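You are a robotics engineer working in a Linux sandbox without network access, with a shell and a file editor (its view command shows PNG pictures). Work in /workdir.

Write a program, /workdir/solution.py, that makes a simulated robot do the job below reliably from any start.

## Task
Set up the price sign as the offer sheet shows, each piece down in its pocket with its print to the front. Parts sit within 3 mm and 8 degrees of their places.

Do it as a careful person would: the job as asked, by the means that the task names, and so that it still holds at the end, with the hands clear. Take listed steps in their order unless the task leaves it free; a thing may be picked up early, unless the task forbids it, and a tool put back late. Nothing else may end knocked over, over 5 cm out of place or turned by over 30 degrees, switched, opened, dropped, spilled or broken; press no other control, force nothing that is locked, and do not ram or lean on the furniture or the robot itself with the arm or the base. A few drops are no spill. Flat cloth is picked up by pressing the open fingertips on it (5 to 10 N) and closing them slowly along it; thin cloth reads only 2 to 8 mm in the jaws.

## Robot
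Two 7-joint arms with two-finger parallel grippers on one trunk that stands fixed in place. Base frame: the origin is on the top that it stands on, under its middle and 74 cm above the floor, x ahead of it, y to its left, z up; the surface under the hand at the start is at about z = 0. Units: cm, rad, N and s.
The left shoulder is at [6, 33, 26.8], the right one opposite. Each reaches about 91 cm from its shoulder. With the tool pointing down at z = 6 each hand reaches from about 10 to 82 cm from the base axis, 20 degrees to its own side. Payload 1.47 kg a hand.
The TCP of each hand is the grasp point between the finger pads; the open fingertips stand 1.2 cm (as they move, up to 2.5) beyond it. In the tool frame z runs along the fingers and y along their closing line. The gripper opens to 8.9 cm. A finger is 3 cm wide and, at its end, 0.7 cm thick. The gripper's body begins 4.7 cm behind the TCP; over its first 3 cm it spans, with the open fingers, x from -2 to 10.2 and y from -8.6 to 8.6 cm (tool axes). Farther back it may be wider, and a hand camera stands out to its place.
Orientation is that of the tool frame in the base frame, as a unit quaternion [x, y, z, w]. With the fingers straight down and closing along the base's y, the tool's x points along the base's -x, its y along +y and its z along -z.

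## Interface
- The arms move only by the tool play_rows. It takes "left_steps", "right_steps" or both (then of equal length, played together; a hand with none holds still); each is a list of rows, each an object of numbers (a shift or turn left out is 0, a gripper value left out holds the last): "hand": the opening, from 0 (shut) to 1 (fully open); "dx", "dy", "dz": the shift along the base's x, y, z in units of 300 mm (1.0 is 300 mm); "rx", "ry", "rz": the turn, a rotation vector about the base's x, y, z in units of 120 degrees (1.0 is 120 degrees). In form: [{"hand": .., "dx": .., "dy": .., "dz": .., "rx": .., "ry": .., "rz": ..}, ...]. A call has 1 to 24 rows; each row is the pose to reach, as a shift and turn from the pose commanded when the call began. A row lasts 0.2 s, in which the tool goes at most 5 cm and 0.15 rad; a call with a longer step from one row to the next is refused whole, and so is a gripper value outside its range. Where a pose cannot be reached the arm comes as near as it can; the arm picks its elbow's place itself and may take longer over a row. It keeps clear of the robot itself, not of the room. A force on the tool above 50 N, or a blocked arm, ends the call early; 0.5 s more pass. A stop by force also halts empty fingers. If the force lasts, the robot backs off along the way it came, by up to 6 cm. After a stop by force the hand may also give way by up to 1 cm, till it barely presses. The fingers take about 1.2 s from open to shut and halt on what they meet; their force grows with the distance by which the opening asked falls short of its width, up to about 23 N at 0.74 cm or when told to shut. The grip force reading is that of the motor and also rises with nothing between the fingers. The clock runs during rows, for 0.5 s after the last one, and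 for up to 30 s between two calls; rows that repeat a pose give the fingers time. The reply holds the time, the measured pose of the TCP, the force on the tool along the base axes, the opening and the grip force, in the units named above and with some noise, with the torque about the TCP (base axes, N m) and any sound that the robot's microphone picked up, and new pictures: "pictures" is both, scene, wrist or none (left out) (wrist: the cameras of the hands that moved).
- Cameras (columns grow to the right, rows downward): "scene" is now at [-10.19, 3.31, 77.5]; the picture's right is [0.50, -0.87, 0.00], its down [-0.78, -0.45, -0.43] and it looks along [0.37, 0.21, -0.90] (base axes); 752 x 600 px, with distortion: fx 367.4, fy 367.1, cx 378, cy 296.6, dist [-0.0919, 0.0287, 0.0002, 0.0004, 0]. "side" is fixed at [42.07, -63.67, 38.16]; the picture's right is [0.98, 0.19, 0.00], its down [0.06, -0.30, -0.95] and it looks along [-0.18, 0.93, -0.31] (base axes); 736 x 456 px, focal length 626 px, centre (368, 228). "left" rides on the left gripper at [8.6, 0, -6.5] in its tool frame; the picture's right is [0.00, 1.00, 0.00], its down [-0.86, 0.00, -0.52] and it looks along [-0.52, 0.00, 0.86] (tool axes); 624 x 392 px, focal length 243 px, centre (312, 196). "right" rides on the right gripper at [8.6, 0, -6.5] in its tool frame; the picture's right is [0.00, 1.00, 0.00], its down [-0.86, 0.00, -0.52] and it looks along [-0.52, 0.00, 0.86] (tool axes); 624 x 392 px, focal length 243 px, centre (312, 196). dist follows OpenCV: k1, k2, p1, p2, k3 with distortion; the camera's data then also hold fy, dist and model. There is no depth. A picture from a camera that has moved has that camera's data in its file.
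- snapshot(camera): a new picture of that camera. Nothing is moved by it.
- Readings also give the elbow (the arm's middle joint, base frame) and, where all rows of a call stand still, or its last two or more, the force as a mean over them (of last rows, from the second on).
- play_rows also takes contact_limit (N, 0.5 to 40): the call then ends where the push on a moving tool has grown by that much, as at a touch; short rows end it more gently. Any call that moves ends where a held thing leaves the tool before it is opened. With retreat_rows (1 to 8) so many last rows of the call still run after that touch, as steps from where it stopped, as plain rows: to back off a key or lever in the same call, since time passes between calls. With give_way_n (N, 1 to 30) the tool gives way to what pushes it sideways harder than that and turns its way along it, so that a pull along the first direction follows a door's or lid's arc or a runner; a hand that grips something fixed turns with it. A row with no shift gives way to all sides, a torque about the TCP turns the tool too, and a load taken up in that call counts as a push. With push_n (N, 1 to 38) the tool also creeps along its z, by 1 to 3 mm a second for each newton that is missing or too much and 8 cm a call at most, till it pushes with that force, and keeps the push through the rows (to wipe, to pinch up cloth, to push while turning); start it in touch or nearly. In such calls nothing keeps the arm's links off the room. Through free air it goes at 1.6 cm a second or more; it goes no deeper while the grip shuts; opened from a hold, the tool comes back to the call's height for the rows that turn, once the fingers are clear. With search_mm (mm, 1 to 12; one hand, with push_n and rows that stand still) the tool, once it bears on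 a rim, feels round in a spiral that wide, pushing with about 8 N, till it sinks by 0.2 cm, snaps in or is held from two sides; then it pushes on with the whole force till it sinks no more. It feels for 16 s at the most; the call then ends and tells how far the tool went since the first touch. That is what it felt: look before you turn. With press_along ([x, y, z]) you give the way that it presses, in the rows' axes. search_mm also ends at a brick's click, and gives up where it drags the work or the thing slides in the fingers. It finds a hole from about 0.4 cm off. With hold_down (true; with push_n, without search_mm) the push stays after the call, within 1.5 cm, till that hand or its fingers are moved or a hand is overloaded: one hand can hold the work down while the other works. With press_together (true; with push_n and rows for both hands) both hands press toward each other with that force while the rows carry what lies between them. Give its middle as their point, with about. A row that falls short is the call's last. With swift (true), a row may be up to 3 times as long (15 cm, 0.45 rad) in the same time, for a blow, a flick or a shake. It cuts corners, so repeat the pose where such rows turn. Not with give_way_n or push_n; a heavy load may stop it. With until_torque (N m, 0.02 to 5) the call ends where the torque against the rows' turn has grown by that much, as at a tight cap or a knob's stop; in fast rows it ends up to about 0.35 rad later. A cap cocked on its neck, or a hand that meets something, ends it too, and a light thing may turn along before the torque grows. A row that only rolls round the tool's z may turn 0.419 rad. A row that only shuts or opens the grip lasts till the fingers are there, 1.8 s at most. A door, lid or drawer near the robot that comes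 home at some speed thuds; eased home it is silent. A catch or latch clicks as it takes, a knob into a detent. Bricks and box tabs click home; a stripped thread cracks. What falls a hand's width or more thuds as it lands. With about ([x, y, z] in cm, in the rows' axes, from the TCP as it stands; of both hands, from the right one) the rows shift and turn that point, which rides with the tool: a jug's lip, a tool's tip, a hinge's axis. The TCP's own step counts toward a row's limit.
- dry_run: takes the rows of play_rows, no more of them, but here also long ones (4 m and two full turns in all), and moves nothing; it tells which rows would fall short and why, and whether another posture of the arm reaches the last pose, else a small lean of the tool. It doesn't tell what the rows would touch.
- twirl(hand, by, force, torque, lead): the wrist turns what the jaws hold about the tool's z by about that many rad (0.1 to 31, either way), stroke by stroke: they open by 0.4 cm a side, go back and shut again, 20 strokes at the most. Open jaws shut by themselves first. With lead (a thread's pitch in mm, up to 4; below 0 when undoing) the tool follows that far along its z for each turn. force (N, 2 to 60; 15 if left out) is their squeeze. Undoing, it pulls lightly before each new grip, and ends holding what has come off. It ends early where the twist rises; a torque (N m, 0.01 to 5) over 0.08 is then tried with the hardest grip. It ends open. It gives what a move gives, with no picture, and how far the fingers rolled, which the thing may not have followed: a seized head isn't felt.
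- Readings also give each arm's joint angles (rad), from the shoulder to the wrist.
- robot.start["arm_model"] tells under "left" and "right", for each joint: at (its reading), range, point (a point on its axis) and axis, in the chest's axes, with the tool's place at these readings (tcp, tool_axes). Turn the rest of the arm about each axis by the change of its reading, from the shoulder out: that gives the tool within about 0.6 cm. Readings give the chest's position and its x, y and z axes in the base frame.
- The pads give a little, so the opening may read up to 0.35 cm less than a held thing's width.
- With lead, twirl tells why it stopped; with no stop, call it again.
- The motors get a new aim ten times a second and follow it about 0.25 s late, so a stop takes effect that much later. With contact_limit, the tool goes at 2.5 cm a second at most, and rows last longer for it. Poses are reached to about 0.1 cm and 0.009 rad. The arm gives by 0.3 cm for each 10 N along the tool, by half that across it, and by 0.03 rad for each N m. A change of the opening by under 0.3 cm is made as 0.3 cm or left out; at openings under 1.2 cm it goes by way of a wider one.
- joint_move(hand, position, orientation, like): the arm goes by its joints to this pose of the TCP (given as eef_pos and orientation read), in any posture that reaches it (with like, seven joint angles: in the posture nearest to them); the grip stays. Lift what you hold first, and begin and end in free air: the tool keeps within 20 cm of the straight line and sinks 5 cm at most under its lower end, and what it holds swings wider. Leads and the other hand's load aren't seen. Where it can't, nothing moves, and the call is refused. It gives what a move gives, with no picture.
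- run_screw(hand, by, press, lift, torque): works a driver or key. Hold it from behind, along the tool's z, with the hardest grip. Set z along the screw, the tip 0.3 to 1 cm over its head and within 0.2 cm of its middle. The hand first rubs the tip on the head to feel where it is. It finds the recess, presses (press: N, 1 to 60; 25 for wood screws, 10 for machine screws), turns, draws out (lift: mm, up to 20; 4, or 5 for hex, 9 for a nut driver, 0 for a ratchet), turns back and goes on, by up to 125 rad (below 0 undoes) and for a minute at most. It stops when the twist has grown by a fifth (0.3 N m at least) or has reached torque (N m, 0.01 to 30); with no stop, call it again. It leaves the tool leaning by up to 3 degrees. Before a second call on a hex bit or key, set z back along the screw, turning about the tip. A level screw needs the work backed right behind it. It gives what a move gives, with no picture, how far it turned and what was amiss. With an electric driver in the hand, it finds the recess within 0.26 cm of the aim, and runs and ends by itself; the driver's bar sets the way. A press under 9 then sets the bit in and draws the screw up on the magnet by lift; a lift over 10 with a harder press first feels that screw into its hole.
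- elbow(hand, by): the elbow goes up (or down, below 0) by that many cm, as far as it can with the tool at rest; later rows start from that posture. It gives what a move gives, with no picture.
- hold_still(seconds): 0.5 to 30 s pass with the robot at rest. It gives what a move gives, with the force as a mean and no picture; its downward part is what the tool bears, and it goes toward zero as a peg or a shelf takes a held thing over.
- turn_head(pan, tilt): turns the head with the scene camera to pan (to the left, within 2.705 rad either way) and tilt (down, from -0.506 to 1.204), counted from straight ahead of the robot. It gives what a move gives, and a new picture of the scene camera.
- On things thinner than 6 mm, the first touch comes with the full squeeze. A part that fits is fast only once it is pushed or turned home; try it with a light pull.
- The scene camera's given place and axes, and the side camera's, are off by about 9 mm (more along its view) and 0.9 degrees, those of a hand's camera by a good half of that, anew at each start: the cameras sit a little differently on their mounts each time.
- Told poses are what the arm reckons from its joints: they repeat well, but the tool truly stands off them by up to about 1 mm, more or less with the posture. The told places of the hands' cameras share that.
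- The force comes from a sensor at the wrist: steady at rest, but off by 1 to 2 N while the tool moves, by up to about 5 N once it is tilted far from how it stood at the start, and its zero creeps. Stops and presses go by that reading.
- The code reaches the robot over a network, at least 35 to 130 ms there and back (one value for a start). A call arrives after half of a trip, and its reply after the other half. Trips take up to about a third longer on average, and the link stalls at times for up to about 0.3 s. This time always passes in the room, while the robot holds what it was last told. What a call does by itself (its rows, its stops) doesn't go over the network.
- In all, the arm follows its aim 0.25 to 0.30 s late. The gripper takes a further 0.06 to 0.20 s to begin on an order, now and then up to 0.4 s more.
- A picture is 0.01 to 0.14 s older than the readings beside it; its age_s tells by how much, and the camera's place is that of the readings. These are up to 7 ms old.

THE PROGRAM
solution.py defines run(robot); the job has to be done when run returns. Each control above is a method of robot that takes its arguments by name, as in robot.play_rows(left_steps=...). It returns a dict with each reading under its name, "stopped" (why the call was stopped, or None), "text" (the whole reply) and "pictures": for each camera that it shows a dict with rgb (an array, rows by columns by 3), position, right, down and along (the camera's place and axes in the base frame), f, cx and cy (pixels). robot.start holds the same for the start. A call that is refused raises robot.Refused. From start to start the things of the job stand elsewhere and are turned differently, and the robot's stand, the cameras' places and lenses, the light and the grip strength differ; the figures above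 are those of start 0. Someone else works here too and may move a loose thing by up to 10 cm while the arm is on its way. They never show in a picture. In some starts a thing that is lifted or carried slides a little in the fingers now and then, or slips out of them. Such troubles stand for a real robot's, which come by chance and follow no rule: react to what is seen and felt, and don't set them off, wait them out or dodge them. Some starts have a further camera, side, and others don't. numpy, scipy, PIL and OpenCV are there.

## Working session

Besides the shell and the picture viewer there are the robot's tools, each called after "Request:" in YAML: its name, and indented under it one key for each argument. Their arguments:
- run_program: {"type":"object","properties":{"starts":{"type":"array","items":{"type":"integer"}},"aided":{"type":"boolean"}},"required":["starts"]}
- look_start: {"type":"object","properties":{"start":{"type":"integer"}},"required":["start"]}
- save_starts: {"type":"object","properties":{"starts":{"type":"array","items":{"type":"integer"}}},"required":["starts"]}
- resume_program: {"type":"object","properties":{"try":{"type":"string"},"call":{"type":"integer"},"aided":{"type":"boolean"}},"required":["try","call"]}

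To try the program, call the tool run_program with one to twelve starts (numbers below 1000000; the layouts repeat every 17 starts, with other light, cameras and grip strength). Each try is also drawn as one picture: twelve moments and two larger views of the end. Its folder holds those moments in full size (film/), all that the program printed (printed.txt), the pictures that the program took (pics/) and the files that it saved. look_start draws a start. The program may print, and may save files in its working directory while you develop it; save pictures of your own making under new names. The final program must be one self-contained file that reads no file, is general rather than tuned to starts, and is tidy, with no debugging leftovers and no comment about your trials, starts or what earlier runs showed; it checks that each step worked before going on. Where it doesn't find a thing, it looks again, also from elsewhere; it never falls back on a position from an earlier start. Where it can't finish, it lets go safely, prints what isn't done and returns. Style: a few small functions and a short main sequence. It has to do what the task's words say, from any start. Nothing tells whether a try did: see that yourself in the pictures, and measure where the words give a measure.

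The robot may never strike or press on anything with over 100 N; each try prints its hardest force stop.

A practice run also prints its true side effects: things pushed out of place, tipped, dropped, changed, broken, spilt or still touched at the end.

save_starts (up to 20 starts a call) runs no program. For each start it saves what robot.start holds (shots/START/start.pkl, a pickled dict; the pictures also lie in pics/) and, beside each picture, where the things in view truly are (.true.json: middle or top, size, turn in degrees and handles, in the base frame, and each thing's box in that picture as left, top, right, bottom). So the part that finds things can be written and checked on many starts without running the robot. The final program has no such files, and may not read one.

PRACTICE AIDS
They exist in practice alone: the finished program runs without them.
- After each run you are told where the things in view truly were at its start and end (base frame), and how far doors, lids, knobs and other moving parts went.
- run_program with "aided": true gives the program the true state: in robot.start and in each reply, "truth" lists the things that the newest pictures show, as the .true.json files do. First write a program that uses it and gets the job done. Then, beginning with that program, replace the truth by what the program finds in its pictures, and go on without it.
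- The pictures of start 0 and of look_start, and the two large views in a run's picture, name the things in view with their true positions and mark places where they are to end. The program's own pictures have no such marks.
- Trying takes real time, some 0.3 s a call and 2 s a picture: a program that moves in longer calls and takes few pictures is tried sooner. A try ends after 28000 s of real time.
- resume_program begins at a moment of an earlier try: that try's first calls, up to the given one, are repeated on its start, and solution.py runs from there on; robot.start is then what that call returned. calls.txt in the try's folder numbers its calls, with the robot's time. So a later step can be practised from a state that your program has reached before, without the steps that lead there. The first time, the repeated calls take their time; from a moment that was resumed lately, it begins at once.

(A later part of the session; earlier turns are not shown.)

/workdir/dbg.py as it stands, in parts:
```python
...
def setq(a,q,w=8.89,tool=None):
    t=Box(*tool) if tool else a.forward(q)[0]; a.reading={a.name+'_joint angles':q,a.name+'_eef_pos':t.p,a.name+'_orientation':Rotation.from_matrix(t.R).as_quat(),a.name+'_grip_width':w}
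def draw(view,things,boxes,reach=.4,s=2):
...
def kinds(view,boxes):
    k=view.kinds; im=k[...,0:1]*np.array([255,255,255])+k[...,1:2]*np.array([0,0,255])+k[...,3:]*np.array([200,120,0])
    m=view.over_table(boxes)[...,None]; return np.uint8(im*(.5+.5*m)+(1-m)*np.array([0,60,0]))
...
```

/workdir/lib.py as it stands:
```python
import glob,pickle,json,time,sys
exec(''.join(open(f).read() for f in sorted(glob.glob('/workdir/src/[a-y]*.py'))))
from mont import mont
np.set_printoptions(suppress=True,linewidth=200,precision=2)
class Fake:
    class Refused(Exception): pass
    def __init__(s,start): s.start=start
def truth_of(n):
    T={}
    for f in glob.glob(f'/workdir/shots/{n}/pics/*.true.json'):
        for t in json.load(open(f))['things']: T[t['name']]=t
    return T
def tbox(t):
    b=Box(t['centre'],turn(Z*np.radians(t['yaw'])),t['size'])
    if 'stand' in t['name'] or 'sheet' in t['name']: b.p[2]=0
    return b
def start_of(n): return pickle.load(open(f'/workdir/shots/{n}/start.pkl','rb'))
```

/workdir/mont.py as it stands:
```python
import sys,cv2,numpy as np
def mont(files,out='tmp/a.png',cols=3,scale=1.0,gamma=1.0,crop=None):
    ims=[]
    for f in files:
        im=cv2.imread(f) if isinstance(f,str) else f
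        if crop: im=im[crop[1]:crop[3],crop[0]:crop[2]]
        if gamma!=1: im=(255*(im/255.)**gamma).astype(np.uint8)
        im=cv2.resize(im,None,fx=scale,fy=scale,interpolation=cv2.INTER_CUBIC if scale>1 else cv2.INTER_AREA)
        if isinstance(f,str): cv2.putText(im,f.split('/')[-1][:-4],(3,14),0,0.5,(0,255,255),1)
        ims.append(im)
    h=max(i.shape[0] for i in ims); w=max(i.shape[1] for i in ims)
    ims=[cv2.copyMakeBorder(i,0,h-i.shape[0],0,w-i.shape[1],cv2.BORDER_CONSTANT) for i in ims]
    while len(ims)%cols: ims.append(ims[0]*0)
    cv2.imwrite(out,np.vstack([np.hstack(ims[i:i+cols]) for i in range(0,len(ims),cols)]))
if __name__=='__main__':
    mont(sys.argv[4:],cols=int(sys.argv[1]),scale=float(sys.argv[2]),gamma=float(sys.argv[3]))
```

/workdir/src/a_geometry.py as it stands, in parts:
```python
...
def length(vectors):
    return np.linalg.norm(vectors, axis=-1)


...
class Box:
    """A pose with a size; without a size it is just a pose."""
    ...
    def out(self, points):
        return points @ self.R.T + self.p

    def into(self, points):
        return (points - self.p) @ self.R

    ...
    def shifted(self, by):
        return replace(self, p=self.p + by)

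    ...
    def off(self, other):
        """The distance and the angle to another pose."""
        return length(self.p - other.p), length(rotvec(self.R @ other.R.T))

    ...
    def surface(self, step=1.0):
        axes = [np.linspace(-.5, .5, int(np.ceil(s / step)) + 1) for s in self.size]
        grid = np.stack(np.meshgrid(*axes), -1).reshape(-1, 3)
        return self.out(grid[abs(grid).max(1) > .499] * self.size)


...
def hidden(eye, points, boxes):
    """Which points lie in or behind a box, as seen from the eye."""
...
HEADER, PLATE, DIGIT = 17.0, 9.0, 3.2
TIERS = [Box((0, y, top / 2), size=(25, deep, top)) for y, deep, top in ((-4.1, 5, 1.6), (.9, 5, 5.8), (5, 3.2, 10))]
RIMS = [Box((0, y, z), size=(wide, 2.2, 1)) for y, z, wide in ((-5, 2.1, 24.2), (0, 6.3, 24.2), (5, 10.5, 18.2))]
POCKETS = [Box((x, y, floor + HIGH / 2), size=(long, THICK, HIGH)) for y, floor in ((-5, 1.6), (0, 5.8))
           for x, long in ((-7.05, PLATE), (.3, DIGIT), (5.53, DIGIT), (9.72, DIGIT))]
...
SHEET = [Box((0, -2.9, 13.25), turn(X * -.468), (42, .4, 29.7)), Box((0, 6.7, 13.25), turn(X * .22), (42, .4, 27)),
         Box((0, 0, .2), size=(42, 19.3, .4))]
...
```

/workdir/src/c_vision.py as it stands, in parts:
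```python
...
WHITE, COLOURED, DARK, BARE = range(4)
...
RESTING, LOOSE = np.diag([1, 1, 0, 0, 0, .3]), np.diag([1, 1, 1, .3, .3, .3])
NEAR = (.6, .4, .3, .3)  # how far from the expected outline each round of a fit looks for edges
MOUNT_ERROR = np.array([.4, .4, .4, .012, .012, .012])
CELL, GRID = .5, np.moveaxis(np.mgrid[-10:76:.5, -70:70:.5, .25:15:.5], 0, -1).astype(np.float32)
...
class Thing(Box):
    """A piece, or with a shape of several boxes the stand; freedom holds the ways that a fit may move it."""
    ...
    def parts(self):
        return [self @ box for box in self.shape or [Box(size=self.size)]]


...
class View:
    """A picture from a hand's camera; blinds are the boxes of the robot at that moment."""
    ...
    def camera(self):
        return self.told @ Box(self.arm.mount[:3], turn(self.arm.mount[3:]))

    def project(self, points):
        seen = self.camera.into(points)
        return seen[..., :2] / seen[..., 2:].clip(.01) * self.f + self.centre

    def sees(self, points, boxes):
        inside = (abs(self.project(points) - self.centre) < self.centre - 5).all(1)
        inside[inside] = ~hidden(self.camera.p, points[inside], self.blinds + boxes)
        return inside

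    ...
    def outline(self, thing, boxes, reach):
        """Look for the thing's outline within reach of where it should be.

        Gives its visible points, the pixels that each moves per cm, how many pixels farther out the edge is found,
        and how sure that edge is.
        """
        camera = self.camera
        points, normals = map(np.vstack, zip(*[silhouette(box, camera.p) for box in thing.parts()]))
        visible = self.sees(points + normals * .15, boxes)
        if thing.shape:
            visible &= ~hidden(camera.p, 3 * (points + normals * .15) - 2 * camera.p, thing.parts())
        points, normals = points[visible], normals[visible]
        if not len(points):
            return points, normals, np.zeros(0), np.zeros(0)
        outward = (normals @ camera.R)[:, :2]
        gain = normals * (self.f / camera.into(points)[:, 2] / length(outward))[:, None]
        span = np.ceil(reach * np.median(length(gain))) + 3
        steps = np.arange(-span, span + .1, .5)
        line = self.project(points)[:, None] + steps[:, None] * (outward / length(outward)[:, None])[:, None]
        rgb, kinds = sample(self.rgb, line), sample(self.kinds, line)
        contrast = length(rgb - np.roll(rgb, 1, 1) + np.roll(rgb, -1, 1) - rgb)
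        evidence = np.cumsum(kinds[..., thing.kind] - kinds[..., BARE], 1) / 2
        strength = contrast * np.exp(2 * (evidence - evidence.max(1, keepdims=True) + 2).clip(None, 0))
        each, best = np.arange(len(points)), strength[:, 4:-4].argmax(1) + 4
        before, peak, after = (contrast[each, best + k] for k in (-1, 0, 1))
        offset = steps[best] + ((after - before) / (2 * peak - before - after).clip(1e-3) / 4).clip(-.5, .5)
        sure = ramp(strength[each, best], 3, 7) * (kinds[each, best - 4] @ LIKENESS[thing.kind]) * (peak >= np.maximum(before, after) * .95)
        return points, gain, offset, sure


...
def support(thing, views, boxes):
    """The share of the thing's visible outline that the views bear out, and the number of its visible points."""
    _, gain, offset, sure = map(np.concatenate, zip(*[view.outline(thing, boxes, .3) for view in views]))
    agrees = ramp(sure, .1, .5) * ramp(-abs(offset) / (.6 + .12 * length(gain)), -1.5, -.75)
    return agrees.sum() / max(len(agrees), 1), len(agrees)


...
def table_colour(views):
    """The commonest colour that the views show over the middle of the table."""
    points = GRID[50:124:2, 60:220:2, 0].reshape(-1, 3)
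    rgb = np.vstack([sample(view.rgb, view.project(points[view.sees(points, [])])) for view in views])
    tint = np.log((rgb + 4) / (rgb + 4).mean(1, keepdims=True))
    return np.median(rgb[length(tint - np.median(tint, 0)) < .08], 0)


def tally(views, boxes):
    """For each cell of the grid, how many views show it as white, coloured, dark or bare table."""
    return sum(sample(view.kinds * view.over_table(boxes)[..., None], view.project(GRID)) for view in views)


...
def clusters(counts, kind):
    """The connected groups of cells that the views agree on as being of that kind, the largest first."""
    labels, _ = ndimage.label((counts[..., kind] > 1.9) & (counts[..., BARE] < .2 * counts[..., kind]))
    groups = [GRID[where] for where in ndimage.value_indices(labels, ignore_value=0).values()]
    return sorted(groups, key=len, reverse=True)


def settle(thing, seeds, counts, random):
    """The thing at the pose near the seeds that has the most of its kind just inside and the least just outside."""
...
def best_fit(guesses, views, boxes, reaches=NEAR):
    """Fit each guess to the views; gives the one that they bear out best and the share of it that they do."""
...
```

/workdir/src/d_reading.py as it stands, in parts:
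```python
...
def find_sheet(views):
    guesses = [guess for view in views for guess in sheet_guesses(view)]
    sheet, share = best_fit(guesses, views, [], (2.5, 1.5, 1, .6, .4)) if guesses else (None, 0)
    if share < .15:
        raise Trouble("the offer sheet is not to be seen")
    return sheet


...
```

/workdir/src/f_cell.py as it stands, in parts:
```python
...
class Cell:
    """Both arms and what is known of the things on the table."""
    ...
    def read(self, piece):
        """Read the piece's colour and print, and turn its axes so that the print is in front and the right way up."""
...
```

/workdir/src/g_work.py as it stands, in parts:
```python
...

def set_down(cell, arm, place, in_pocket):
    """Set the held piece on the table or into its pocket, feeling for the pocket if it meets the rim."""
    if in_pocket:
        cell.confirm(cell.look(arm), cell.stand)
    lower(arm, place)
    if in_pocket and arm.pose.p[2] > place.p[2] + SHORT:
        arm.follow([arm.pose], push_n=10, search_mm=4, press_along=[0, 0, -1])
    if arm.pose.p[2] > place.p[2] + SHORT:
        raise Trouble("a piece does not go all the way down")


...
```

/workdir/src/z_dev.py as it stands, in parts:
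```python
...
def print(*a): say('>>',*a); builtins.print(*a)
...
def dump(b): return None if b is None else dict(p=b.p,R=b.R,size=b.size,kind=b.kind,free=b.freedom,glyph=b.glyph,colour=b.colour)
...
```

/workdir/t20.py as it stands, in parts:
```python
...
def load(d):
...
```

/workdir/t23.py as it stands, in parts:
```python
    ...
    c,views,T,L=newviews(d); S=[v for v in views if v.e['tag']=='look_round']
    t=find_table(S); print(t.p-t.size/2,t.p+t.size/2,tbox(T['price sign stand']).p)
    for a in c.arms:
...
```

```bash
cd /workdir && cat > split.py <<'E'
# split a big log.pkl into per-survey pickles (pictures stay png-encoded)
import pickle,sys,os
for d in sys.argv[1:]:
    L=pickle.load(open(d+'/log.pkl','rb')); os.makedirs(d+'/s',exist_ok=True); T={t['name']:t for t in L['start'].get('truth') or []}; by={}
    for e in L['log']:
        for t in e['truth'] or []: T[t['name']]=t
        e['T']=dict(T); by.setdefault(e['survey'],[]).append(e)
    for k,v in by.items(): pickle.dump(dict(start=L['start'],log=v),open(f'{d}/s/{k}.pkl','wb'))
    os.remove(d+'/log.pkl')
E
python3 split.py runs/009_start*; cat >> dbg.py <<'E'
def undump(d,**kw): return None if d is None else Thing(d['p'],d['R'],d['size'],d['kind'],d['free'],colour=d['colour'],glyph=d['glyph'],**kw)
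def thing(T,k):
    b=tbox(T[k]); return Thing(b.p,b.R,b.size,WHITE if 'number' in k else COLOURED)
def survey_of(d,k,tags=None):
    """cell (state as at the first picture of survey k), views of survey k and the moves after it"""
    L=pickle.load(open(f'{d}/s/{k}.pkl','rb')); c=Cell(Fake(L['start'])); views=[]
    for e in L['log']:
        if tags and e['tag'] not in tags: continue
        e['pic']['rgb']=cv2.imdecode(e['pic']['rgb'],1)[:,:,::-1].copy()
        a=c.arms[e['arm']=='right']; setq(a,e['q'],e['w'],e['tool'])
        v=View(a,e['pic'],[Box(*b) for b in e['blinds']]); v.e=e; v.tool=a.pose; v.T=e['T']; v.tag=e['tag']; views.append(v)
    for a in c.arms:
        own=[v for v in views if v.arm is a and v.tag=='look_round']
        if own: a.table_colour=table_colour(own); a.mount=own[0].e['mount']
    state(c,views[0]); return c,views
def state(c,v):
    e=v.e; c.pieces=[undump(p) for p in e['pieces']]; c.stand=undump(e['stand'],shape=TIERS+RIMS); c.sheet=undump(e['sheet'],shape=SHEET); v.arm.mount=e['mount']
def nameof(T,p):
    k=min((k for k in T if 'stand' not in k and 'sheet' not in k),key=lambda k:length(T[k]['centre']-p.p)); return k
E
cat > t24.py <<'E'
from dbg import *
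import os
for d in sorted(glob.glob('runs/009_start*')):
  print(d)
  for k in range(1,31):
    if not os.path.exists(f'{d}/s/{k}.pkl'): continue
    L=pickle.load(open(f'{d}/s/{k}.pkl','rb'))
    for e in L['log']:
        if e['tag']!='set_down': continue
        T=e['T']; st=tbox(T['price sign stand']); es=undump(e['stand']); held=[undump(p) for p in e['pieces']]; tool=Box(*e['tool'])
        h=min(held,key=lambda p:length(p.p-tool.out(Z*2.5))); n=nameof(T,h); t=tbox(T[n]); pk=min(POCKETS,key=lambda p:length(st.out(p.p)+Z*3.5-h.p))
        print('  %2d %-6s %s t %4.0f held-pocket %s yaw %.0f tilt %d | standerr %s | held-expected %s'%(k,n.replace('number ','')[:6],e['arm'][0],e['t'],st.into(t.p)-pk.p-Z*3.5,T[n]['yaw']-T['price sign stand']['yaw'],T[n]['tilt'],(st.into(es.out(pk.p))-pk.p)[:2],((t.p-h.p)@st.R)[:2]))
E
OMP_NUM_THREADS=1 timeout 200 python3 t24.py | sed 's/  */ /g'
```

```text
runs/009_start0
 1 juice l t 137 held-pocket [0.05 0.1 0.1 ] yaw 0 tilt 0 | standerr [-0.07 0.06] | held-expected [0.12 0.04]
 1 four b l t 162 held-pocket [ 0. 0.1 -0.1] yaw 0 tilt 0 | standerr [-0.07 0.06] | held-expected [0.07 0.04]
 1 seven l t 204 held-pocket [-0.13 0.2 -0.1 ] yaw 0 tilt 0 | standerr [-0.07 0.16] | held-expected [-0.06 0.04]
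 1 five b r t 232 held-pocket [-0.02 0.2 0. ] yaw 0 tilt 0 | standerr [-0.07 0.16] | held-expected [0.05 0.04]
 1 cola p l t 262 held-pocket [-0.05 0.1 0.1 ] yaw 0 tilt 0 | standerr [-0.07 0.16] | held-expected [ 0.02 -0.06]
 1 two bl l t 296 held-pocket [-0.1 0.1 0. ] yaw 0 tilt 0 | standerr [-0.07 0.16] | held-expected [-0.03 -0.06]
 1 eight r t 325 held-pocket [-0.03 0.1 0. ] yaw 0 tilt 0 | standerr [-0.07 0.16] | held-expected [ 0.04 -0.06]
 1 zero b l t 372 held-pocket [-0.12 0.2 0.1 ] yaw 0 tilt 0 | standerr [-0.17 0.16] | held-expected [0.05 0.04]
 1 offer l t 409 held-pocket [-0.2 0.1 0.1] yaw 0 tilt 0 | standerr [-0.17 0.16] | held-expected [-0.03 -0.06]
runs/009_start5
 1 juice l t 137 held-pocket [ 0.05 0.1 -0.2 ] yaw 0 tilt 0 | standerr [0.02 0.02] | held-expected [0.03 0.08]
 1 four b r t 167 held-pocket [ 0.2 0. -0.1] yaw 0 tilt 0 | standerr [0.02 0.01] | held-expected [ 0.18 -0.01]
 4 juice l t 552 held-pocket [ 0.05 0. -0.6 ] yaw 0 tilt 0 | standerr [0.04 0.03] | held-expected [ 0.01 -0.03]
 5 juice l t 682 held-pocket [-0.05 0.1 0.1 ] yaw 0 tilt 1 | standerr [0.04 0.06] | held-expected [-0.09 0.04]
 5 seven r t 710 held-pocket [0.17 0.1 0.1 ] yaw 0 tilt 0 | standerr [0.04 0.03] | held-expected [0.13 0.07]
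 5 five b r t 736 held-pocket [ 0.08 -0. -0.8 ] yaw 0 tilt 4 | standerr [0.04 0.03] | held-expected [ 0.04 -0.03]
 9 juice r t 1155 held-pocket [0.05 0.1 0. ] yaw 0 tilt 1 | standerr [0.02 0.05] | held-expected [0.03 0.05]
 19 cola p l t 2330 held-pocket [0.05 0.1 0.1 ] yaw 0 tilt 1 | standerr [0.04 0.06] | held-expected [0.01 0.04]
 19 two bl r t 2355 held-pocket [-0.1 0.1 0.1] yaw 0 tilt 0 | standerr [0.04 0.04] | held-expected [-0.14 0.06]
 19 eight r t 2377 held-pocket [ 0.07 -0. 0. ] yaw 0 tilt 0 | standerr [0.04 0.03] | held-expected [ 0.03 -0.03]
 19 zero b r t 2395 held-pocket [ 0.08 -0. 0. ] yaw 0 tilt 0 | standerr [0.04 0.02] | held-expected [ 0.04 -0.02]
 19 offer l t 2419 held-pocket [0. 0. 0.1] yaw 0 tilt 0 | standerr [0.05 0.04] | held-expected [-0.05 -0.04]
runs/009_start6
 1 juice l t 145 held-pocket [ 0.15 0. -0.1 ] yaw 0 tilt 1 | standerr [ 0.03 -0.04] | held-expected [0.12 0.04]
 1 four b r t 174 held-pocket [-0.1 0. 0. ] yaw 0 tilt 1 | standerr [ 0.03 -0.04] | held-expected [-0.13 0.04]
 1 seven r t 198 held-pocket [0.17 0. 0. ] yaw 0 tilt 0 | standerr [ 0.03 -0.04] | held-expected [0.14 0.04]
 1 five b r t 221 held-pocket [-0.12 -0. 0. ] yaw 0 tilt 1 | standerr [ 0.03 -0.04] | held-expected [-0.15 0.04]
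 4 cola p l t 456 held-pocket [-0.05 -0.1 0. ] yaw 0 tilt 0 | standerr [ 0.04 -0.08] | held-expected [-0.09 -0.02]
 4 two bl l t 484 held-pocket [ 0.1 -0. -0.4] yaw 0 tilt 0 | standerr [ 0.04 -0.06] | held-expected [0.06 0.06]
runs/009_start9
 1 juice l t 152 held-pocket [-0.15 0.2 -0.1 ] yaw 0 tilt 0 | standerr [-0.1 0.04] | held-expected [-0.05 0.16]
 1 four b l t 178 held-pocket [ 0.4 -0.3 -3. ] yaw 2 tilt 20 | standerr [-0.1 0.04] | held-expected [ 0.5 -0.34]
 2 four b l t 325 held-pocket [0. 0.1 0. ] yaw 0 tilt 1 | standerr [-0.06 0.06] | held-expected [0.06 0.04]
 2 seven r t 353 held-pocket [-0.03 0.2 -0.4 ] yaw 0 tilt 1 | standerr [-0.06 0.06] | held-expected [0.03 0.14]
 2 five b r t 372 held-pocket [-0.12 -0. 0. ] yaw 0 tilt 0 | standerr [-0.06 0.07] | held-expected [-0.06 -0.07]
 2 cola p l t 398 held-pocket [-0.05 0.1 0.1 ] yaw 0 tilt 1 | standerr [-0.07 0.05] | held-expected [0.02 0.05]
 2 two bl l t 420 held-pocket [-0.1 0.1 0. ] yaw 0 tilt 0 | standerr [-0.07 0.06] | held-expected [-0.03 0.04]
 2 eight r t 448 held-pocket [-0.13 -0. 0.1 ] yaw 0 tilt 0 | standerr [-0.07 0.06] | held-expected [-0.06 -0.06]
 2 zero b r t 475 held-pocket [-0.02 0.1 0. ] yaw 0 tilt 0 | standerr [-0.07 0.07] | held-expected [0.05 0.03]
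 2 offer l t 498 held-pocket [-0.1 0.1 0.1] yaw 0 tilt 0 | standerr [-0.08 0.06] | held-expected [-0.02 0.04]
```

```bash
cd /workdir && for s in 6; do echo "== $s"; grep -v "stand is not to be seen\|^>> Looking again, as the .* arm was\|^SURVEY 2[2-9]" runs/009_start$s/out.txt | sed 's/number //; s/the commanded pose.*//; s/stopped in row//; s/it found no way.*//' | uniq | cut -c1-420; done
```

```text
== 6
SURVEY 1 call 0 t 0
   REFUSED joint_move [ 24.78 -40.37  17.64] [-1.51 -1.28  0.26  3.1   0.87  1.66  1.06] 
   REFUSED joint_move [ 25.67 -40.5   19.61] [-1.46 -1.22  0.22  3.04  0.85  1.64  1.07] 
  views 24 pieces 13 cpu 28 call 72 chosen juice four seven five cola two eight zero offer | offer err 0.17 up [0 0 1] UNREAD ->9 mis 0.30 off 11.37 7deg | zero err 0.16 up [0 0 1] ->8 mis 0.16 off 32.41 79deg | five err 0.07 up [0 0 1] ->4 mis 0.16 off 35.59 21deg
 carry juice l up [0 0 1] > [0 0 1] [27.  17.3  4. ] w 1.4 lean 0 roll 0 cost -0.2 call 80 t 137.3
   STOPPED play_rows call 84 t 147.8  11 (left hand): the force on the tool changed by as much as was asked; the 
   STOPPED play_rows call 85 t 153.1  1 (left hand): it sank and bears again, or is held from two sides; the comm
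   SEARCH t: 153.1 left_eef_pos: [27.05, 17.55, 6.69] left_orientation: [0.703, 0.711, -0.006, 0.001] left_force: [0.1, 0.1, -0.5] left_mean force: [-0.91, 2.32, 5.43] left_ft_torque: [-0.02, 0.04, -0.01] left_grip_width: 1.41 left_finger_force: 23.7 left_joint angles: [0.335, -0.424, 0.36, 2.96, 0.283, 0.599, 2.012] left_elbow: [-1.81, 33.69, 55.5] right_eef_pos: [8.1, -61.14, 35.02] right_orientation: [0.
   residual [0.09 0.23 0.01] [ 0.1  0.1 -0.5]
 carry four r up [0 0 1] > [0 0 1] [27. 10.  4.] w 1.4 lean 0 roll 0 cost -0.2 call 96 t 168.8
   STOPPED play_rows call 99 t 177.6  13 (right hand): the force on the tool changed by as much as was asked; the
 carry seven r up [0 0 1] > [0 0 1] [27.   4.7  4. ] w 1.4 lean 0 roll 0 cost -0.2 call 109 t 189.5
   STOPPED play_rows call 113 t 201.2  12 (right hand): the force on the tool changed by as much as was asked; the
   STOPPED play_rows call 114 t 204.9  1 (right hand): it sank and bears again, or is held from two sides; the com
   SEARCH t: 204.9 left_eef_pos: [7.96, 61.14, 35.0] left_orientation: [0.732, 0.681, 0.015, -0.012] left_force: [-0.3, 0.1, -0.8] left_mean force: [-0.18, 0.11, -0.9] left_ft_torque: [0.0, -0.04, -0.01] left_grip_width: 2.4 left_finger_force: 0.0 left_joint angles: [-1.539, -0.698, 0.023, 2.299, 0.017, 1.503, -0.023] left_elbow: [5.68, 18.19, 52.59] right_eef_pos: [26.96, 4.92, 6.7] right_orientation: [0.7
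   residual [0.   0.18 0.02] [-0.4 -0.3  0.4]
 carry five r up [0 0 1] > [0 0 1] [27.   0.5  4. ] w 1.4 lean 0 roll 0 cost -0.2 call 124 t 216.3
 carry cola l up [0 0 1] > [0 0 1] [32.  17.3  8.2] w 1.4 lean 0 roll 0 cost -0.2 call 138 t 238.9
   STOPPED play_rows call 139 t 242.2  15 (left hand): the held thing left the tool; 
SURVEY 2 call 141 t 244.8
SURVEY 3 call 172 t 283.1
SURVEY 4 call 204 t 329.7
  views 21 pieces 13 cpu 29 call 254 chosen juice four seven five cola two eight zero offer | offer err 0.17 up [0 0 1] UNREAD ->9 mis 0.30 off 11.39 7deg
 carry cola l up [0 0 1] > [0 0 1] [31.9 17.3  8.2] w 1.4 lean 0 roll 0 cost -0.2 call 261 t 445.0
 carry two l up [0 0 1] > [0 0 1] [31.9 10.   8.2] w 1.4 lean 0 roll 0 cost -0.2 call 275 t 473.2
   STOPPED play_rows call 279 t 487.1  12 (left hand): the force on the tool changed by as much as was asked; the 
   residual [0.02 0.06 0.41] [-0.4  0.8  0.3]
 carry eight r up [0 0 1] > [0 0 1] [32.   4.7  8.2] w 1.4 lean 0 roll 0 cost -0.2 call 290 t 503.9
   STOPPED play_rows call 291 t 506.9  13 (right hand): the held thing left the tool; 
SURVEY 5 call 293 t 509.4
  views 21 pieces 12 cpu 16 call 342 chosen juice four seven five NONE two eight zero offer | offer err 0.18 up [0 0 1] UNREAD ->9 mis 0.30 off 11.37 7deg | zero err 0.20 up [ 0  0 -1] ->8 mis 0.10 off 32.46 180deg
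>> Looking again, as no piece is to be seen for filling pocket 5 from the lower left.
SURVEY 6 call 342 t 599.1
SURVEY 7 call 373 t 641.1
   REFUSED joint_move [  5.92 -15.66  16.14] [ 0.08 -1.86  0.54  3.1   0.95  2.14  1.07] 
   REFUSED joint_move [  2.64 -15.41  23.16] [ 0.3  -1.52  0.41  2.85  0.77  2.04  0.82] 
   REFUSED joint_move [  5.92 -15.66  16.14] [ 0.08 -1.86  0.54  3.1   0.95  2.14  1.07] 
   REFUSED joint_move [  1.65 -13.8   24.04] [ 0.25 -1.52  0.41  2.85  0.86  2.09  0.95] 
   REFUSED joint_move [  5.92 -15.66  16.14] [ 0.08 -1.86  0.54  3.1   0.95  2.14  1.07] 
   REFUSED joint_move [  0.91 -12.25  25.09] [ 0.18 -1.52  0.41  2.85  0.95  2.14  1.07] 
   REFUSED joint_move [  5.92 -15.66  16.14] [ 0.08 -1.86  0.54  3.1   0.95  2.14  1.07] 
   REFUSED joint_move [  0.9  -12.23  25.07] [ 0.19 -1.52  0.41  2.85  0.95  2.14  1.08] 
   REFUSED joint_move [  5.92 -15.66  16.14] [ 0.09 -1.85  0.54  3.1   0.95  2.13  1.08] 
   REFUSED joint_move [  0.91 -12.23  25.08] [ 0.19 -1.51  0.41  2.85  0.95  2.13  1.08] 
   REFUSED joint_move [  5.92 -15.66  16.14] [ 0.09 -1.85  0.54  3.1   0.95  2.13  1.08] 
   REFUSED joint_move [  0.92 -12.22  25.08] [ 0.2  -1.51  0.41  2.85  0.95  2.13  1.08] 
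   REFUSED joint_move [  5.92 -15.66  16.14] [ 0.09 -1.85  0.54  3.1   0.95  2.13  1.08] 
   REFUSED joint_move [  0.91 -12.25  25.06] [ 0.19 -1.52  0.41  2.85  0.95  2.13  1.08] 
   REFUSED joint_move [  5.92 -15.66  16.14] [ 0.09 -1.85  0.54  3.1   0.95  2.13  1.08] 
   REFUSED joint_move [  0.93 -12.22  25.05] [ 0.19 -1.51  0.41  2.85  0.95  2.13  1.08] 
   REFUSED joint_move [  5.92 -15.66  16.14] [ 0.09 -1.85  0.54  3.1   0.95  2.13  1.08] 
   REFUSED joint_move [  0.97 -12.25  25.05] [ 0.19 -1.51  0.41  2.85  0.95  2.13  1.08] 
  views 21 pieces 12 cpu 27 call 468 chosen juice four seven five NONE two eight zero offer | juice err 0.14 up [0 0 1] UNREAD ->1 mis 0.30 off 0.03 1deg | offer err 0.18 up [0 0 1] UNREAD ->9 mis 0.30 off 11.40 173deg | eight err 0.09 up [0 0 1] UNREAD ->7 mis 0.30 off 14.65 173deg
   STOPPED play_rows call 475 t 792.7  6 (left hand): the force on the tool changed by as much as was asked; the c
SURVEY 8 call 477 t 794.9
  views 19 pieces 12 cpu 17 call 521 chosen juice four seven five NONE two eight zero offer | four err 0.21 up [0 0 1] ->2 mis 0.05 off 0.13 1deg | two err 0.25 up [0 0 1] ->6 mis 0.02 off 0.17 2deg | offer err 0.20 up [0 0 1] UNREAD ->9 mis 0.30 off 11.38 7deg | zero err 0.22 up [0 0 1] ->8 mis 0.10 off 32.45 79deg
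>> Looking again, as no piece is to be seen for filling pocket 5 from the lower left.
SURVEY 9 call 521 t 878.1
SURVEY 10 call 552 t 918.0
SURVEY 11 call 584 t 960.6
  views 20 pieces 12 cpu 16 call 632 chosen juice four seven five NONE two eight zero offer | two err 0.23 up [0 0 1] ->6 mis 0.03 off 0.17 1deg | offer err 0.18 up [0 0 1] UNREAD ->9 mis 0.30 off 11.38 173deg | zero err 0.18 up [0 0 1] UNREAD ->8 mis 0.30 off 32.41 101deg
>> Looking again, as no piece is to be seen for filling pocket 5 from the lower left.
SURVEY 12 call 632 t 1055.2
SURVEY 13 call 664 t 1101.3
SURVEY 14 call 696 t 1146.5
  views 20 pieces 12 cpu 18 call 743 chosen juice four seven five NONE two eight zero offer | offer err 0.19 up [0 0 1] UNREAD ->9 mis 0.30 off 11.36 7deg | zero err 0.21 up [0 0 1] ->8 mis 0.09 off 32.47 79deg
>> Looking again, as no piece is to be seen for filling pocket 5 from the lower left.
SURVEY 15 call 743 t 1237.1
  views 20 pieces 12 cpu 17 call 789 chosen juice four seven five NONE two eight zero offer | juice err 0.13 up [0 0 1] ->1 mis 0.22 off 0.06 1deg | two err 0.24 up [0 0 1] ->6 mis 0.05 off 0.22 2deg | offer err 0.18 up [0 0 1] UNREAD ->9 mis 0.30 off 11.36 173deg | zero err 0.21 up [0 0 1] ->8 mis 0.09 off 32.52 79deg
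>> Looking again, as no piece is to be seen for filling pocket 5 from the lower left.
SURVEY 16 call 789 t 1320.2
  views 20 pieces 12 cpu 17 call 836 chosen juice four seven five NONE two eight zero offer | two err 0.20 up [0 0 1] ->6 mis 0.03 off 0.17 1deg | offer err 0.16 up [0 0 1] UNREAD ->9 mis 0.30 off 11.37 7deg
>> Looking again, as no piece is to be seen for filling pocket 5 from the lower left.
SURVEY 17 call 836 t 1409.2
  views 21 pieces 12 cpu 18 call 884 chosen juice four seven five NONE two eight zero offer | juice err 0.14 up [0 0 1] UNREAD ->1 mis 0.30 off 0.04 1deg | offer err 0.19 up [0 0 1] UNREAD ->9 mis 0.30 off 11.38 7deg | zero err 0.23 up [0 0 1] ->8 mis 0.14 off 32.48 79deg
   STOPPED play_rows call 891 t 1513.3  6 (left hand): the force on the tool changed by as much as was asked; the c
SURVEY 18 call 893 t 1515.5
SURVEY 19 call 924 t 1555.4
SURVEY 20 call 956 t 1599.7
SURVEY 21 call 988 t 1645.2
  views 20 pieces 12 cpu 18 call 1034 chosen juice four seven five NONE two eight zero offer | juice err 0.14 up [0 0 1] UNREAD ->1 mis 0.30 off 0.04 1deg | offer err 0.19 up [0 0 1] UNREAD ->9 mis 0.30 off 11.37 173deg | zero err 0.25 up [0 0 1] ->8 mis 0.07 off 32.50 79deg
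>> Looking again, as the right arm finds no way to park.
SURVEY 30 call 1042 t 1738.5
>> Looking again, as the right arm finds no way to park.
>> Not done: filling pocket 1 from the lower left; filling pocket 5 from the lower left; filling pocket 7 from the lower left; filling pocket 8 from the lower left; filling pocket 9 from the lower left.
END t 1739.3 cpu 273
```

```bash
cd /workdir && cat > t25.py <<'E'
from dbg import *
ims=[]
for d,k in(('runs/009_start6',5),('runs/009_start0',2),('runs/009_start5',23)):
    c,views=survey_of(d,k); S=[v for v in views if v.tag in('look_round','look_at')]; st=tbox(S[-1].T['price sign stand']); row=[];row2=[]
    S=sorted(S,key=lambda v:-np.mean(v.sees(st.shifted(Z*5.5).surface(4),[]))/length(v.camera.p-st.p))[:6]
    for v in S:
        u=np.int32(v.project(st.p+Z*6)); x,y=np.clip(u[0]-130,0,624-260),np.clip(u[1]-100,0,392-200)
        row.append(np.uint8(v.rgb[y:y+200,x:x+260,::-1])); row2.append(kinds(v,[])[y:y+200,x:x+260])
    ims+=[np.hstack(row),np.hstack(row2)]
cv2.imwrite('tmp/a.png',np.vstack(ims))
E
OMP_NUM_THREADS=1 timeout 200 python3 t25.py
```

```text
(no output)
```

View /workdir/tmp/a.png

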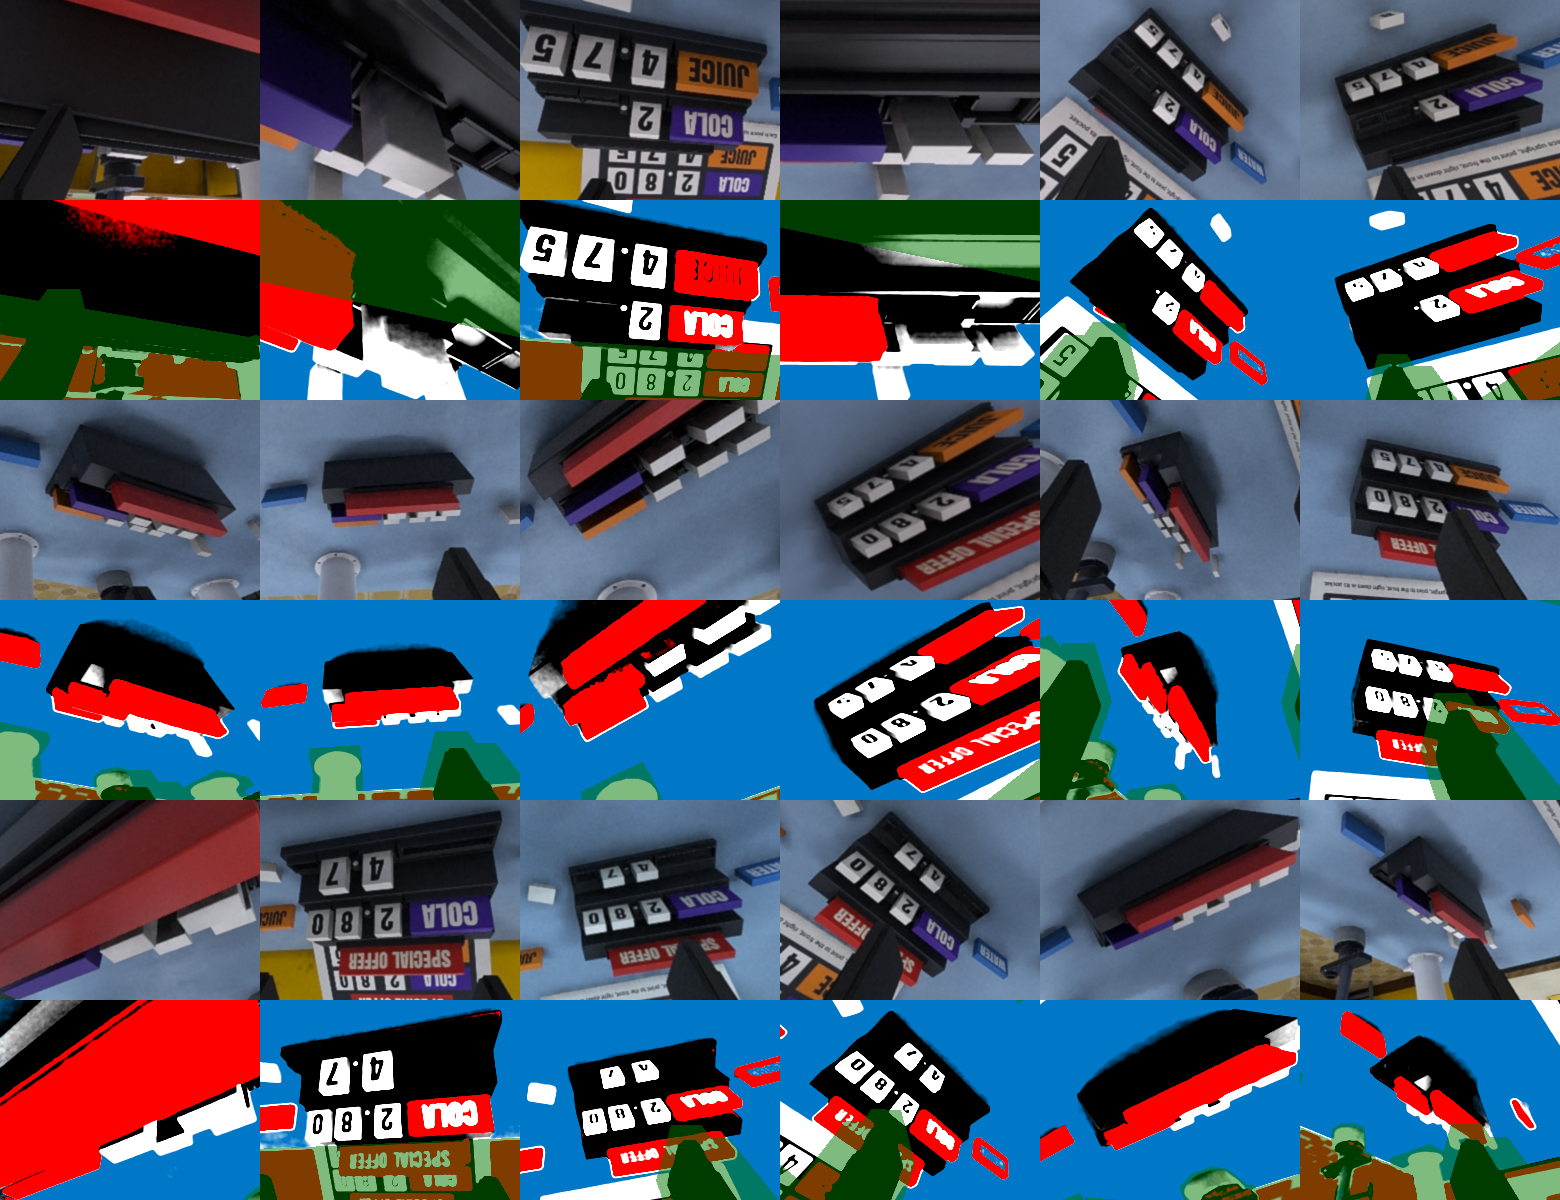

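```bash
cd /workdir && cat > t26.py <<'E'
from dbg import *
for d,k in(('runs/009_start6',2),('runs/009_start6',3),('runs/009_start6',5),('runs/009_start0',2),('runs/009_start0',3),('runs/009_start5',7),('runs/009_start5',20),('runs/009_start9',3)):
    c,S=survey_of(d,k,['look_round']); T=S[-1].T; st=replace(thing(T,'price sign stand'),kind=DARK,shape=TIERS+RIMS); sheet=find_sheet(S).parts()
    ps={n:thing(T,n) for n in T if T[n]['size'][2]==4.8}
    counts=tally(S,sheet); cl=clusters(counts,DARK)[:3]; o=[]
    for seeds in cl:
        s=settle(Thing(size=(25, 13.2, 11), kind=DARK, shape=TIERS + RIMS), seeds, counts, c.random); o.append('%d@%s->%.1f/%.0f'%(len(seeds),seeds.mean(0).round(),s.off(st)[0],np.degrees(s.off(st)[1])))
    print(d[-6:],k,len(S),'true support %.2f/%d'%support(st,S,sheet),'with pieces %.2f/%d'%support(st,S,sheet+list(ps.values())),*o)
    print('   ',*['%s %.2f/%.2f'%(n.replace('number ','')[:4],support(p,S,sheet+st.parts())[0],support(p,S,sheet+st.parts()+[q for q in ps.values() if q is not p])[0]) for n,p in ps.items() if p.p[2]>3])
E
OMP_NUM_THREADS=1 timeout 400 python3 t26.py
```

```text
start6 2 14 true support 0.59/1557 with pieces 0.72/1213 29048@[34. 10.  5.]->1.9/0 955@[42. 19. 13.]->7.1/168 48@[35. 28.  8.]->10.7/63
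    juic 0.71/0.73 four 0.59/0.67 seve 0.56/0.65 five 0.66/0.70
start6 3 14 true support 0.57/1663 with pieces 0.69/1317 27897@[34. 10.  5.]->5.7/87 517@[41. 12. 12.]->7.1/171 51@[40.  4. 13.]->7.1/171
    juic 0.72/0.73 four 0.62/0.69 seve 0.60/0.68 five 0.62/0.68
start6 5 14 true support 0.53/1744 with pieces 0.68/1231 27440@[35. 10.  5.]->0.2/0 299@[33. 30.  2.]->13.1/89 7@[33.  7. 13.]->0.1/0
    cola 0.40/0.42 two  0.56/0.59 juic 0.67/0.74 four 0.56/0.69 seve 0.52/0.66 five 0.68/0.75
start0 2 14 true support 0.48/1613 with pieces 0.70/951 24010@[34. 20.  5.]->5.8/56 26@[43. 27. 14.]->10.1/176 11@[22.  6. 15.]->12.4/59
    offe 0.75/0.75 cola 0.32/0.35 two  0.43/0.58 eigh 0.37/0.50 zero 0.44/0.52 juic 0.67/0.82 four 0.55/0.74 seve 0.49/0.64 five 0.58/0.72
start0 3 14 true support 0.44/1418 with pieces 0.66/825 24202@[34. 19.  5.]->6.2/70 125@[45. 27. 14.]->10.7/172 9@[30. 14.  9.]->6.1/85
    offe 0.81/0.81 cola 0.34/0.37 two  0.47/0.62 eigh 0.40/0.53 zero 0.43/0.51 juic 0.58/0.72 four 0.57/0.77 seve 0.50/0.66 five 0.59/0.73
start5 7 14 true support 0.74/1607 with pieces 0.78/1445 23966@[34.  6.  5.]->0.1/0 45@[ 14. -12.   2.]->25.6/9 31@[ 15. -18.   2.]->28.7/38
    four 0.70/0.72 seve 0.68/0.71
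start5 20 14 true support 0.50/1823 with pieces 0.70/1151 24334@[34.  5.  5.]->0.1/1 78@[34. 25.  2.]->13.0/111 61@[ 44. -21.   1.]->33.1/149
    offe 0.78/0.78 cola 0.58/0.66 two  0.51/0.70 eigh 0.46/0.63 zero 0.53/0.63 four 0.60/0.77 seve 0.59/0.76
start9 3 14 true support 0.44/1686 with pieces 0.68/980 23457@[34. 10.  5.]->2.5/1 48@[32. 30.  1.]->12.9/86 47@[34. 29.  2.]->14.4/115
    offe 0.75/0.75 cola 0.37/0.40 two  0.48/0.66 eigh 0.39/0.51 zero 0.52/0.62 juic 0.64/0.73 four 0.57/0.76 seve 0.55/0.78 five 0.70/0.80
```

```bash
cd /workdir && cat > t27.py <<'E'
from dbg import *
d,k=sys.argv[1],int(sys.argv[2]); n=sys.argv[3]
c,S=survey_of(d,k,['look_round']); T=S[-1].T; st=replace(thing(T,'price sign stand'),kind=DARK,shape=TIERS+RIMS)
ps={n:thing(T,n) for n in T if T[n]['size'][2]==4.8}; p=[ps[m] for m in ps if n in m][0]; B=st.parts()+[q for q in ps.values() if q is not p]; ims=[]
for v in S:
    sh,cnt=support(p,[v],B)
    if cnt>8:
        u=np.int32(v.project(p.p)); x,y=np.clip(u[0]-50,0,624-100),np.clip(u[1]-40,0,392-80); v.rgb=v.rgb; im=draw(v,[p],B,.3,4)[4*y:4*y+320,4*x:4*x+400].copy(); im=np.uint8(255*(im/255)**.7)
        cv2.putText(im,'%.2f/%d'%(sh,cnt),(5,20),0,.6,(255,255,255),1); ims.append(im)
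ims=(ims+[ims[0]*0]*8)[:8]; cv2.imwrite('tmp/a.png',np.vstack([np.hstack(ims[:4]),np.hstack(ims[4:])]))
E
OMP_NUM_THREADS=1 timeout 400 python3 t27.py runs/009_start0 2 cola
```

```text
(no output)
```

View /workdir/tmp/a.png

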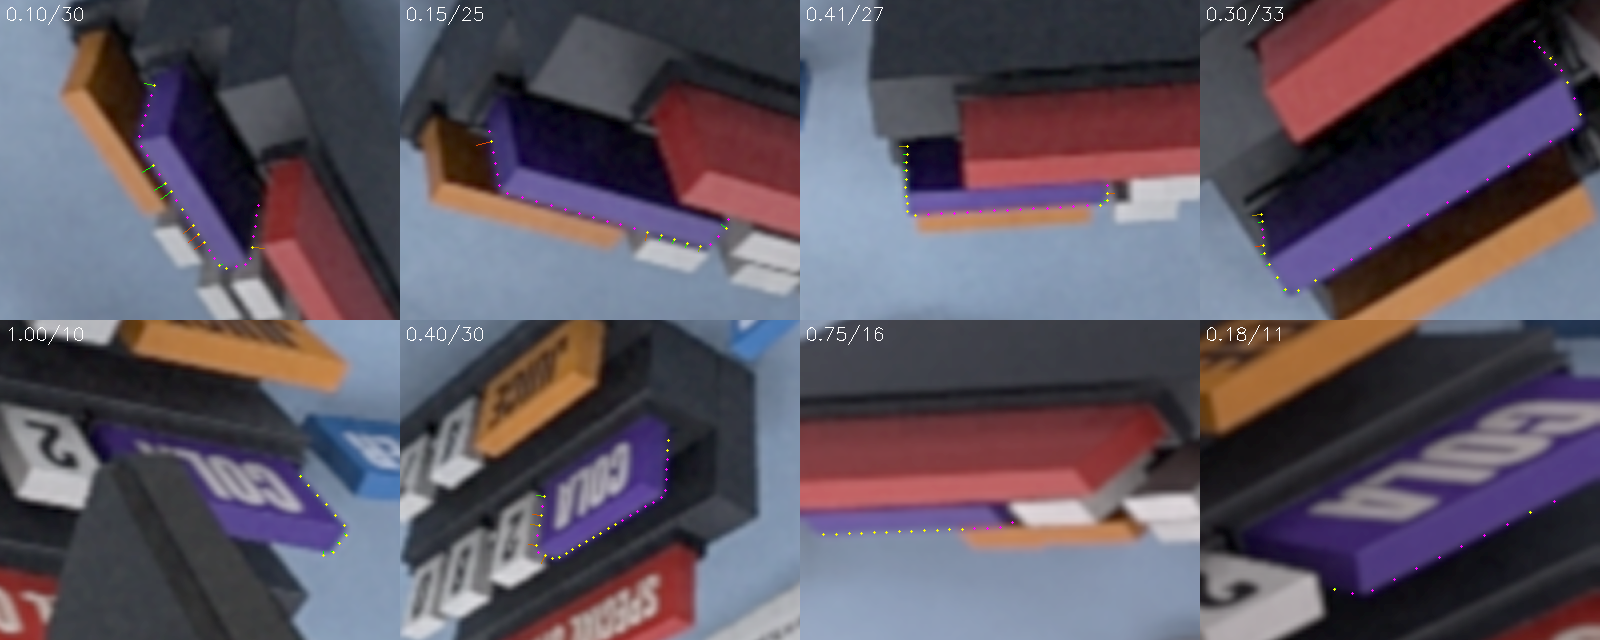

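```bash
cd /workdir && python3 - <<'E'
def sub(f,a,b):
    s=open(f).read(); assert s.count(a)==1,(f,a,s.count(a)); open(f,'w').write(s.replace(a,b))
sub('src/c_vision.py','''        visible = self.sees(points + normals * .15, boxes)
        if thing.shape:
            visible &= ~hidden(camera.p, 3 * (points + normals * .15) - 2 * camera.p, thing.parts())
        points, normals = points[visible], normals[visible]
''','''        visible, beyond = self.sees(points + normals * .15, boxes), 3 * (points + normals * .15) - 2 * camera.p
        if thing.shape:
            visible &= ~hidden(camera.p, beyond, thing.parts())
        points, normals, backed = points[visible], normals[visible], hidden(camera.p, beyond[visible], boxes)
''')
sub('src/c_vision.py','''        strength = contrast * np.exp(2 * (evidence - evidence.max(1, keepdims=True) + 2).clip(None, 0))
''','''        strength = contrast * np.exp(np.where(backed[:, None], -PRIOR * (steps / span) ** 2,
                                              2 * (evidence - evidence.max(1, keepdims=True) + 2).clip(None, 0)))
''')
sub('src/c_vision.py','''MOUNT_ERROR =''','''PRIOR = 4
MOUNT_ERROR =''')
E
cat > t28.py <<'E'
from dbg import *
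import lib
rng=np.random.default_rng(0); D=[]
for d,k in(('runs/009_start6',5),('runs/009_start6',2),('runs/009_start0',2),('runs/009_start5',23),('runs/009_start9',3)):
    c,S=survey_of(d,k,['look_round']); T=S[-1].T; st=replace(thing(T,'price sign stand'),kind=DARK,shape=TIERS+RIMS)
    ps={n:thing(T,n) for n in T if T[n]['size'][2]==4.8}; D.append((c,S,st,ps))
for pr in map(float,sys.argv[1:]):
    lib.PRIOR=pr; sup=[];err=[];ang=[];fs=[];alone=[]
    for c,S,st,ps in D:
        for pk in POCKETS:
            g=st@Thing(pk.p,pk.R,pk.size,WHITE if pk.size[0]==DIGIT else COLOURED,LOOSE); own=[p for p in ps.values() if length(p.p-g.p)<1]; B=st.parts()+[q for q in ps.values() if q not in own]
            if own:
                alone.append(support(g,S,st.parts())[0]); g.p=g.p+rng.normal(0,.15,3); g,sh=best_fit([g],S,B); sup.append(sh); err.append(g.off(own[0])[0]); ang.append(np.degrees(g.off(own[0])[1]))
            else: fs.append(best_fit([g],S,B)[1])
    print(pr,'support',np.percentile(sup,(0,10,50)),'alone',np.percentile(alone,(0,10,50)),'err',np.percentile(err,(50,90,100)),'ang',np.percentile(ang,(50,90,100)),'false',np.sort(fs)[-3:],flush=True)
E
(OMP_NUM_THREADS=1 timeout 500 python3 t28.py 0 4 & OMP_NUM_THREADS=1 timeout 500 python3 t28.py 2 8; wait)
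```

```text
0.0 support [0.65 0.71 0.78] alone [0.44 0.52 0.58] err [0.08 0.16 0.2 ] ang [0.92 2.08 2.46] false [0.23 0.24 0.28]
2.0 support [0.72 0.76 0.82] alone [0.47 0.53 0.6 ] err [0.09 0.17 0.2 ] ang [0.91 1.68 4.3 ] false [0.22 0.23 0.28]
4.0 support [0.73 0.78 0.84] alone [0.46 0.53 0.6 ] err [0.09 0.17 0.2 ] ang [0.91 1.68 3.38] false [0.22 0.24 0.31]
8.0 support [0.74 0.77 0.82] alone [0.44 0.49 0.58] err [0.09 0.17 0.2 ] ang [0.78 1.79 3.44] false [0.17 0.18 0.26]
```

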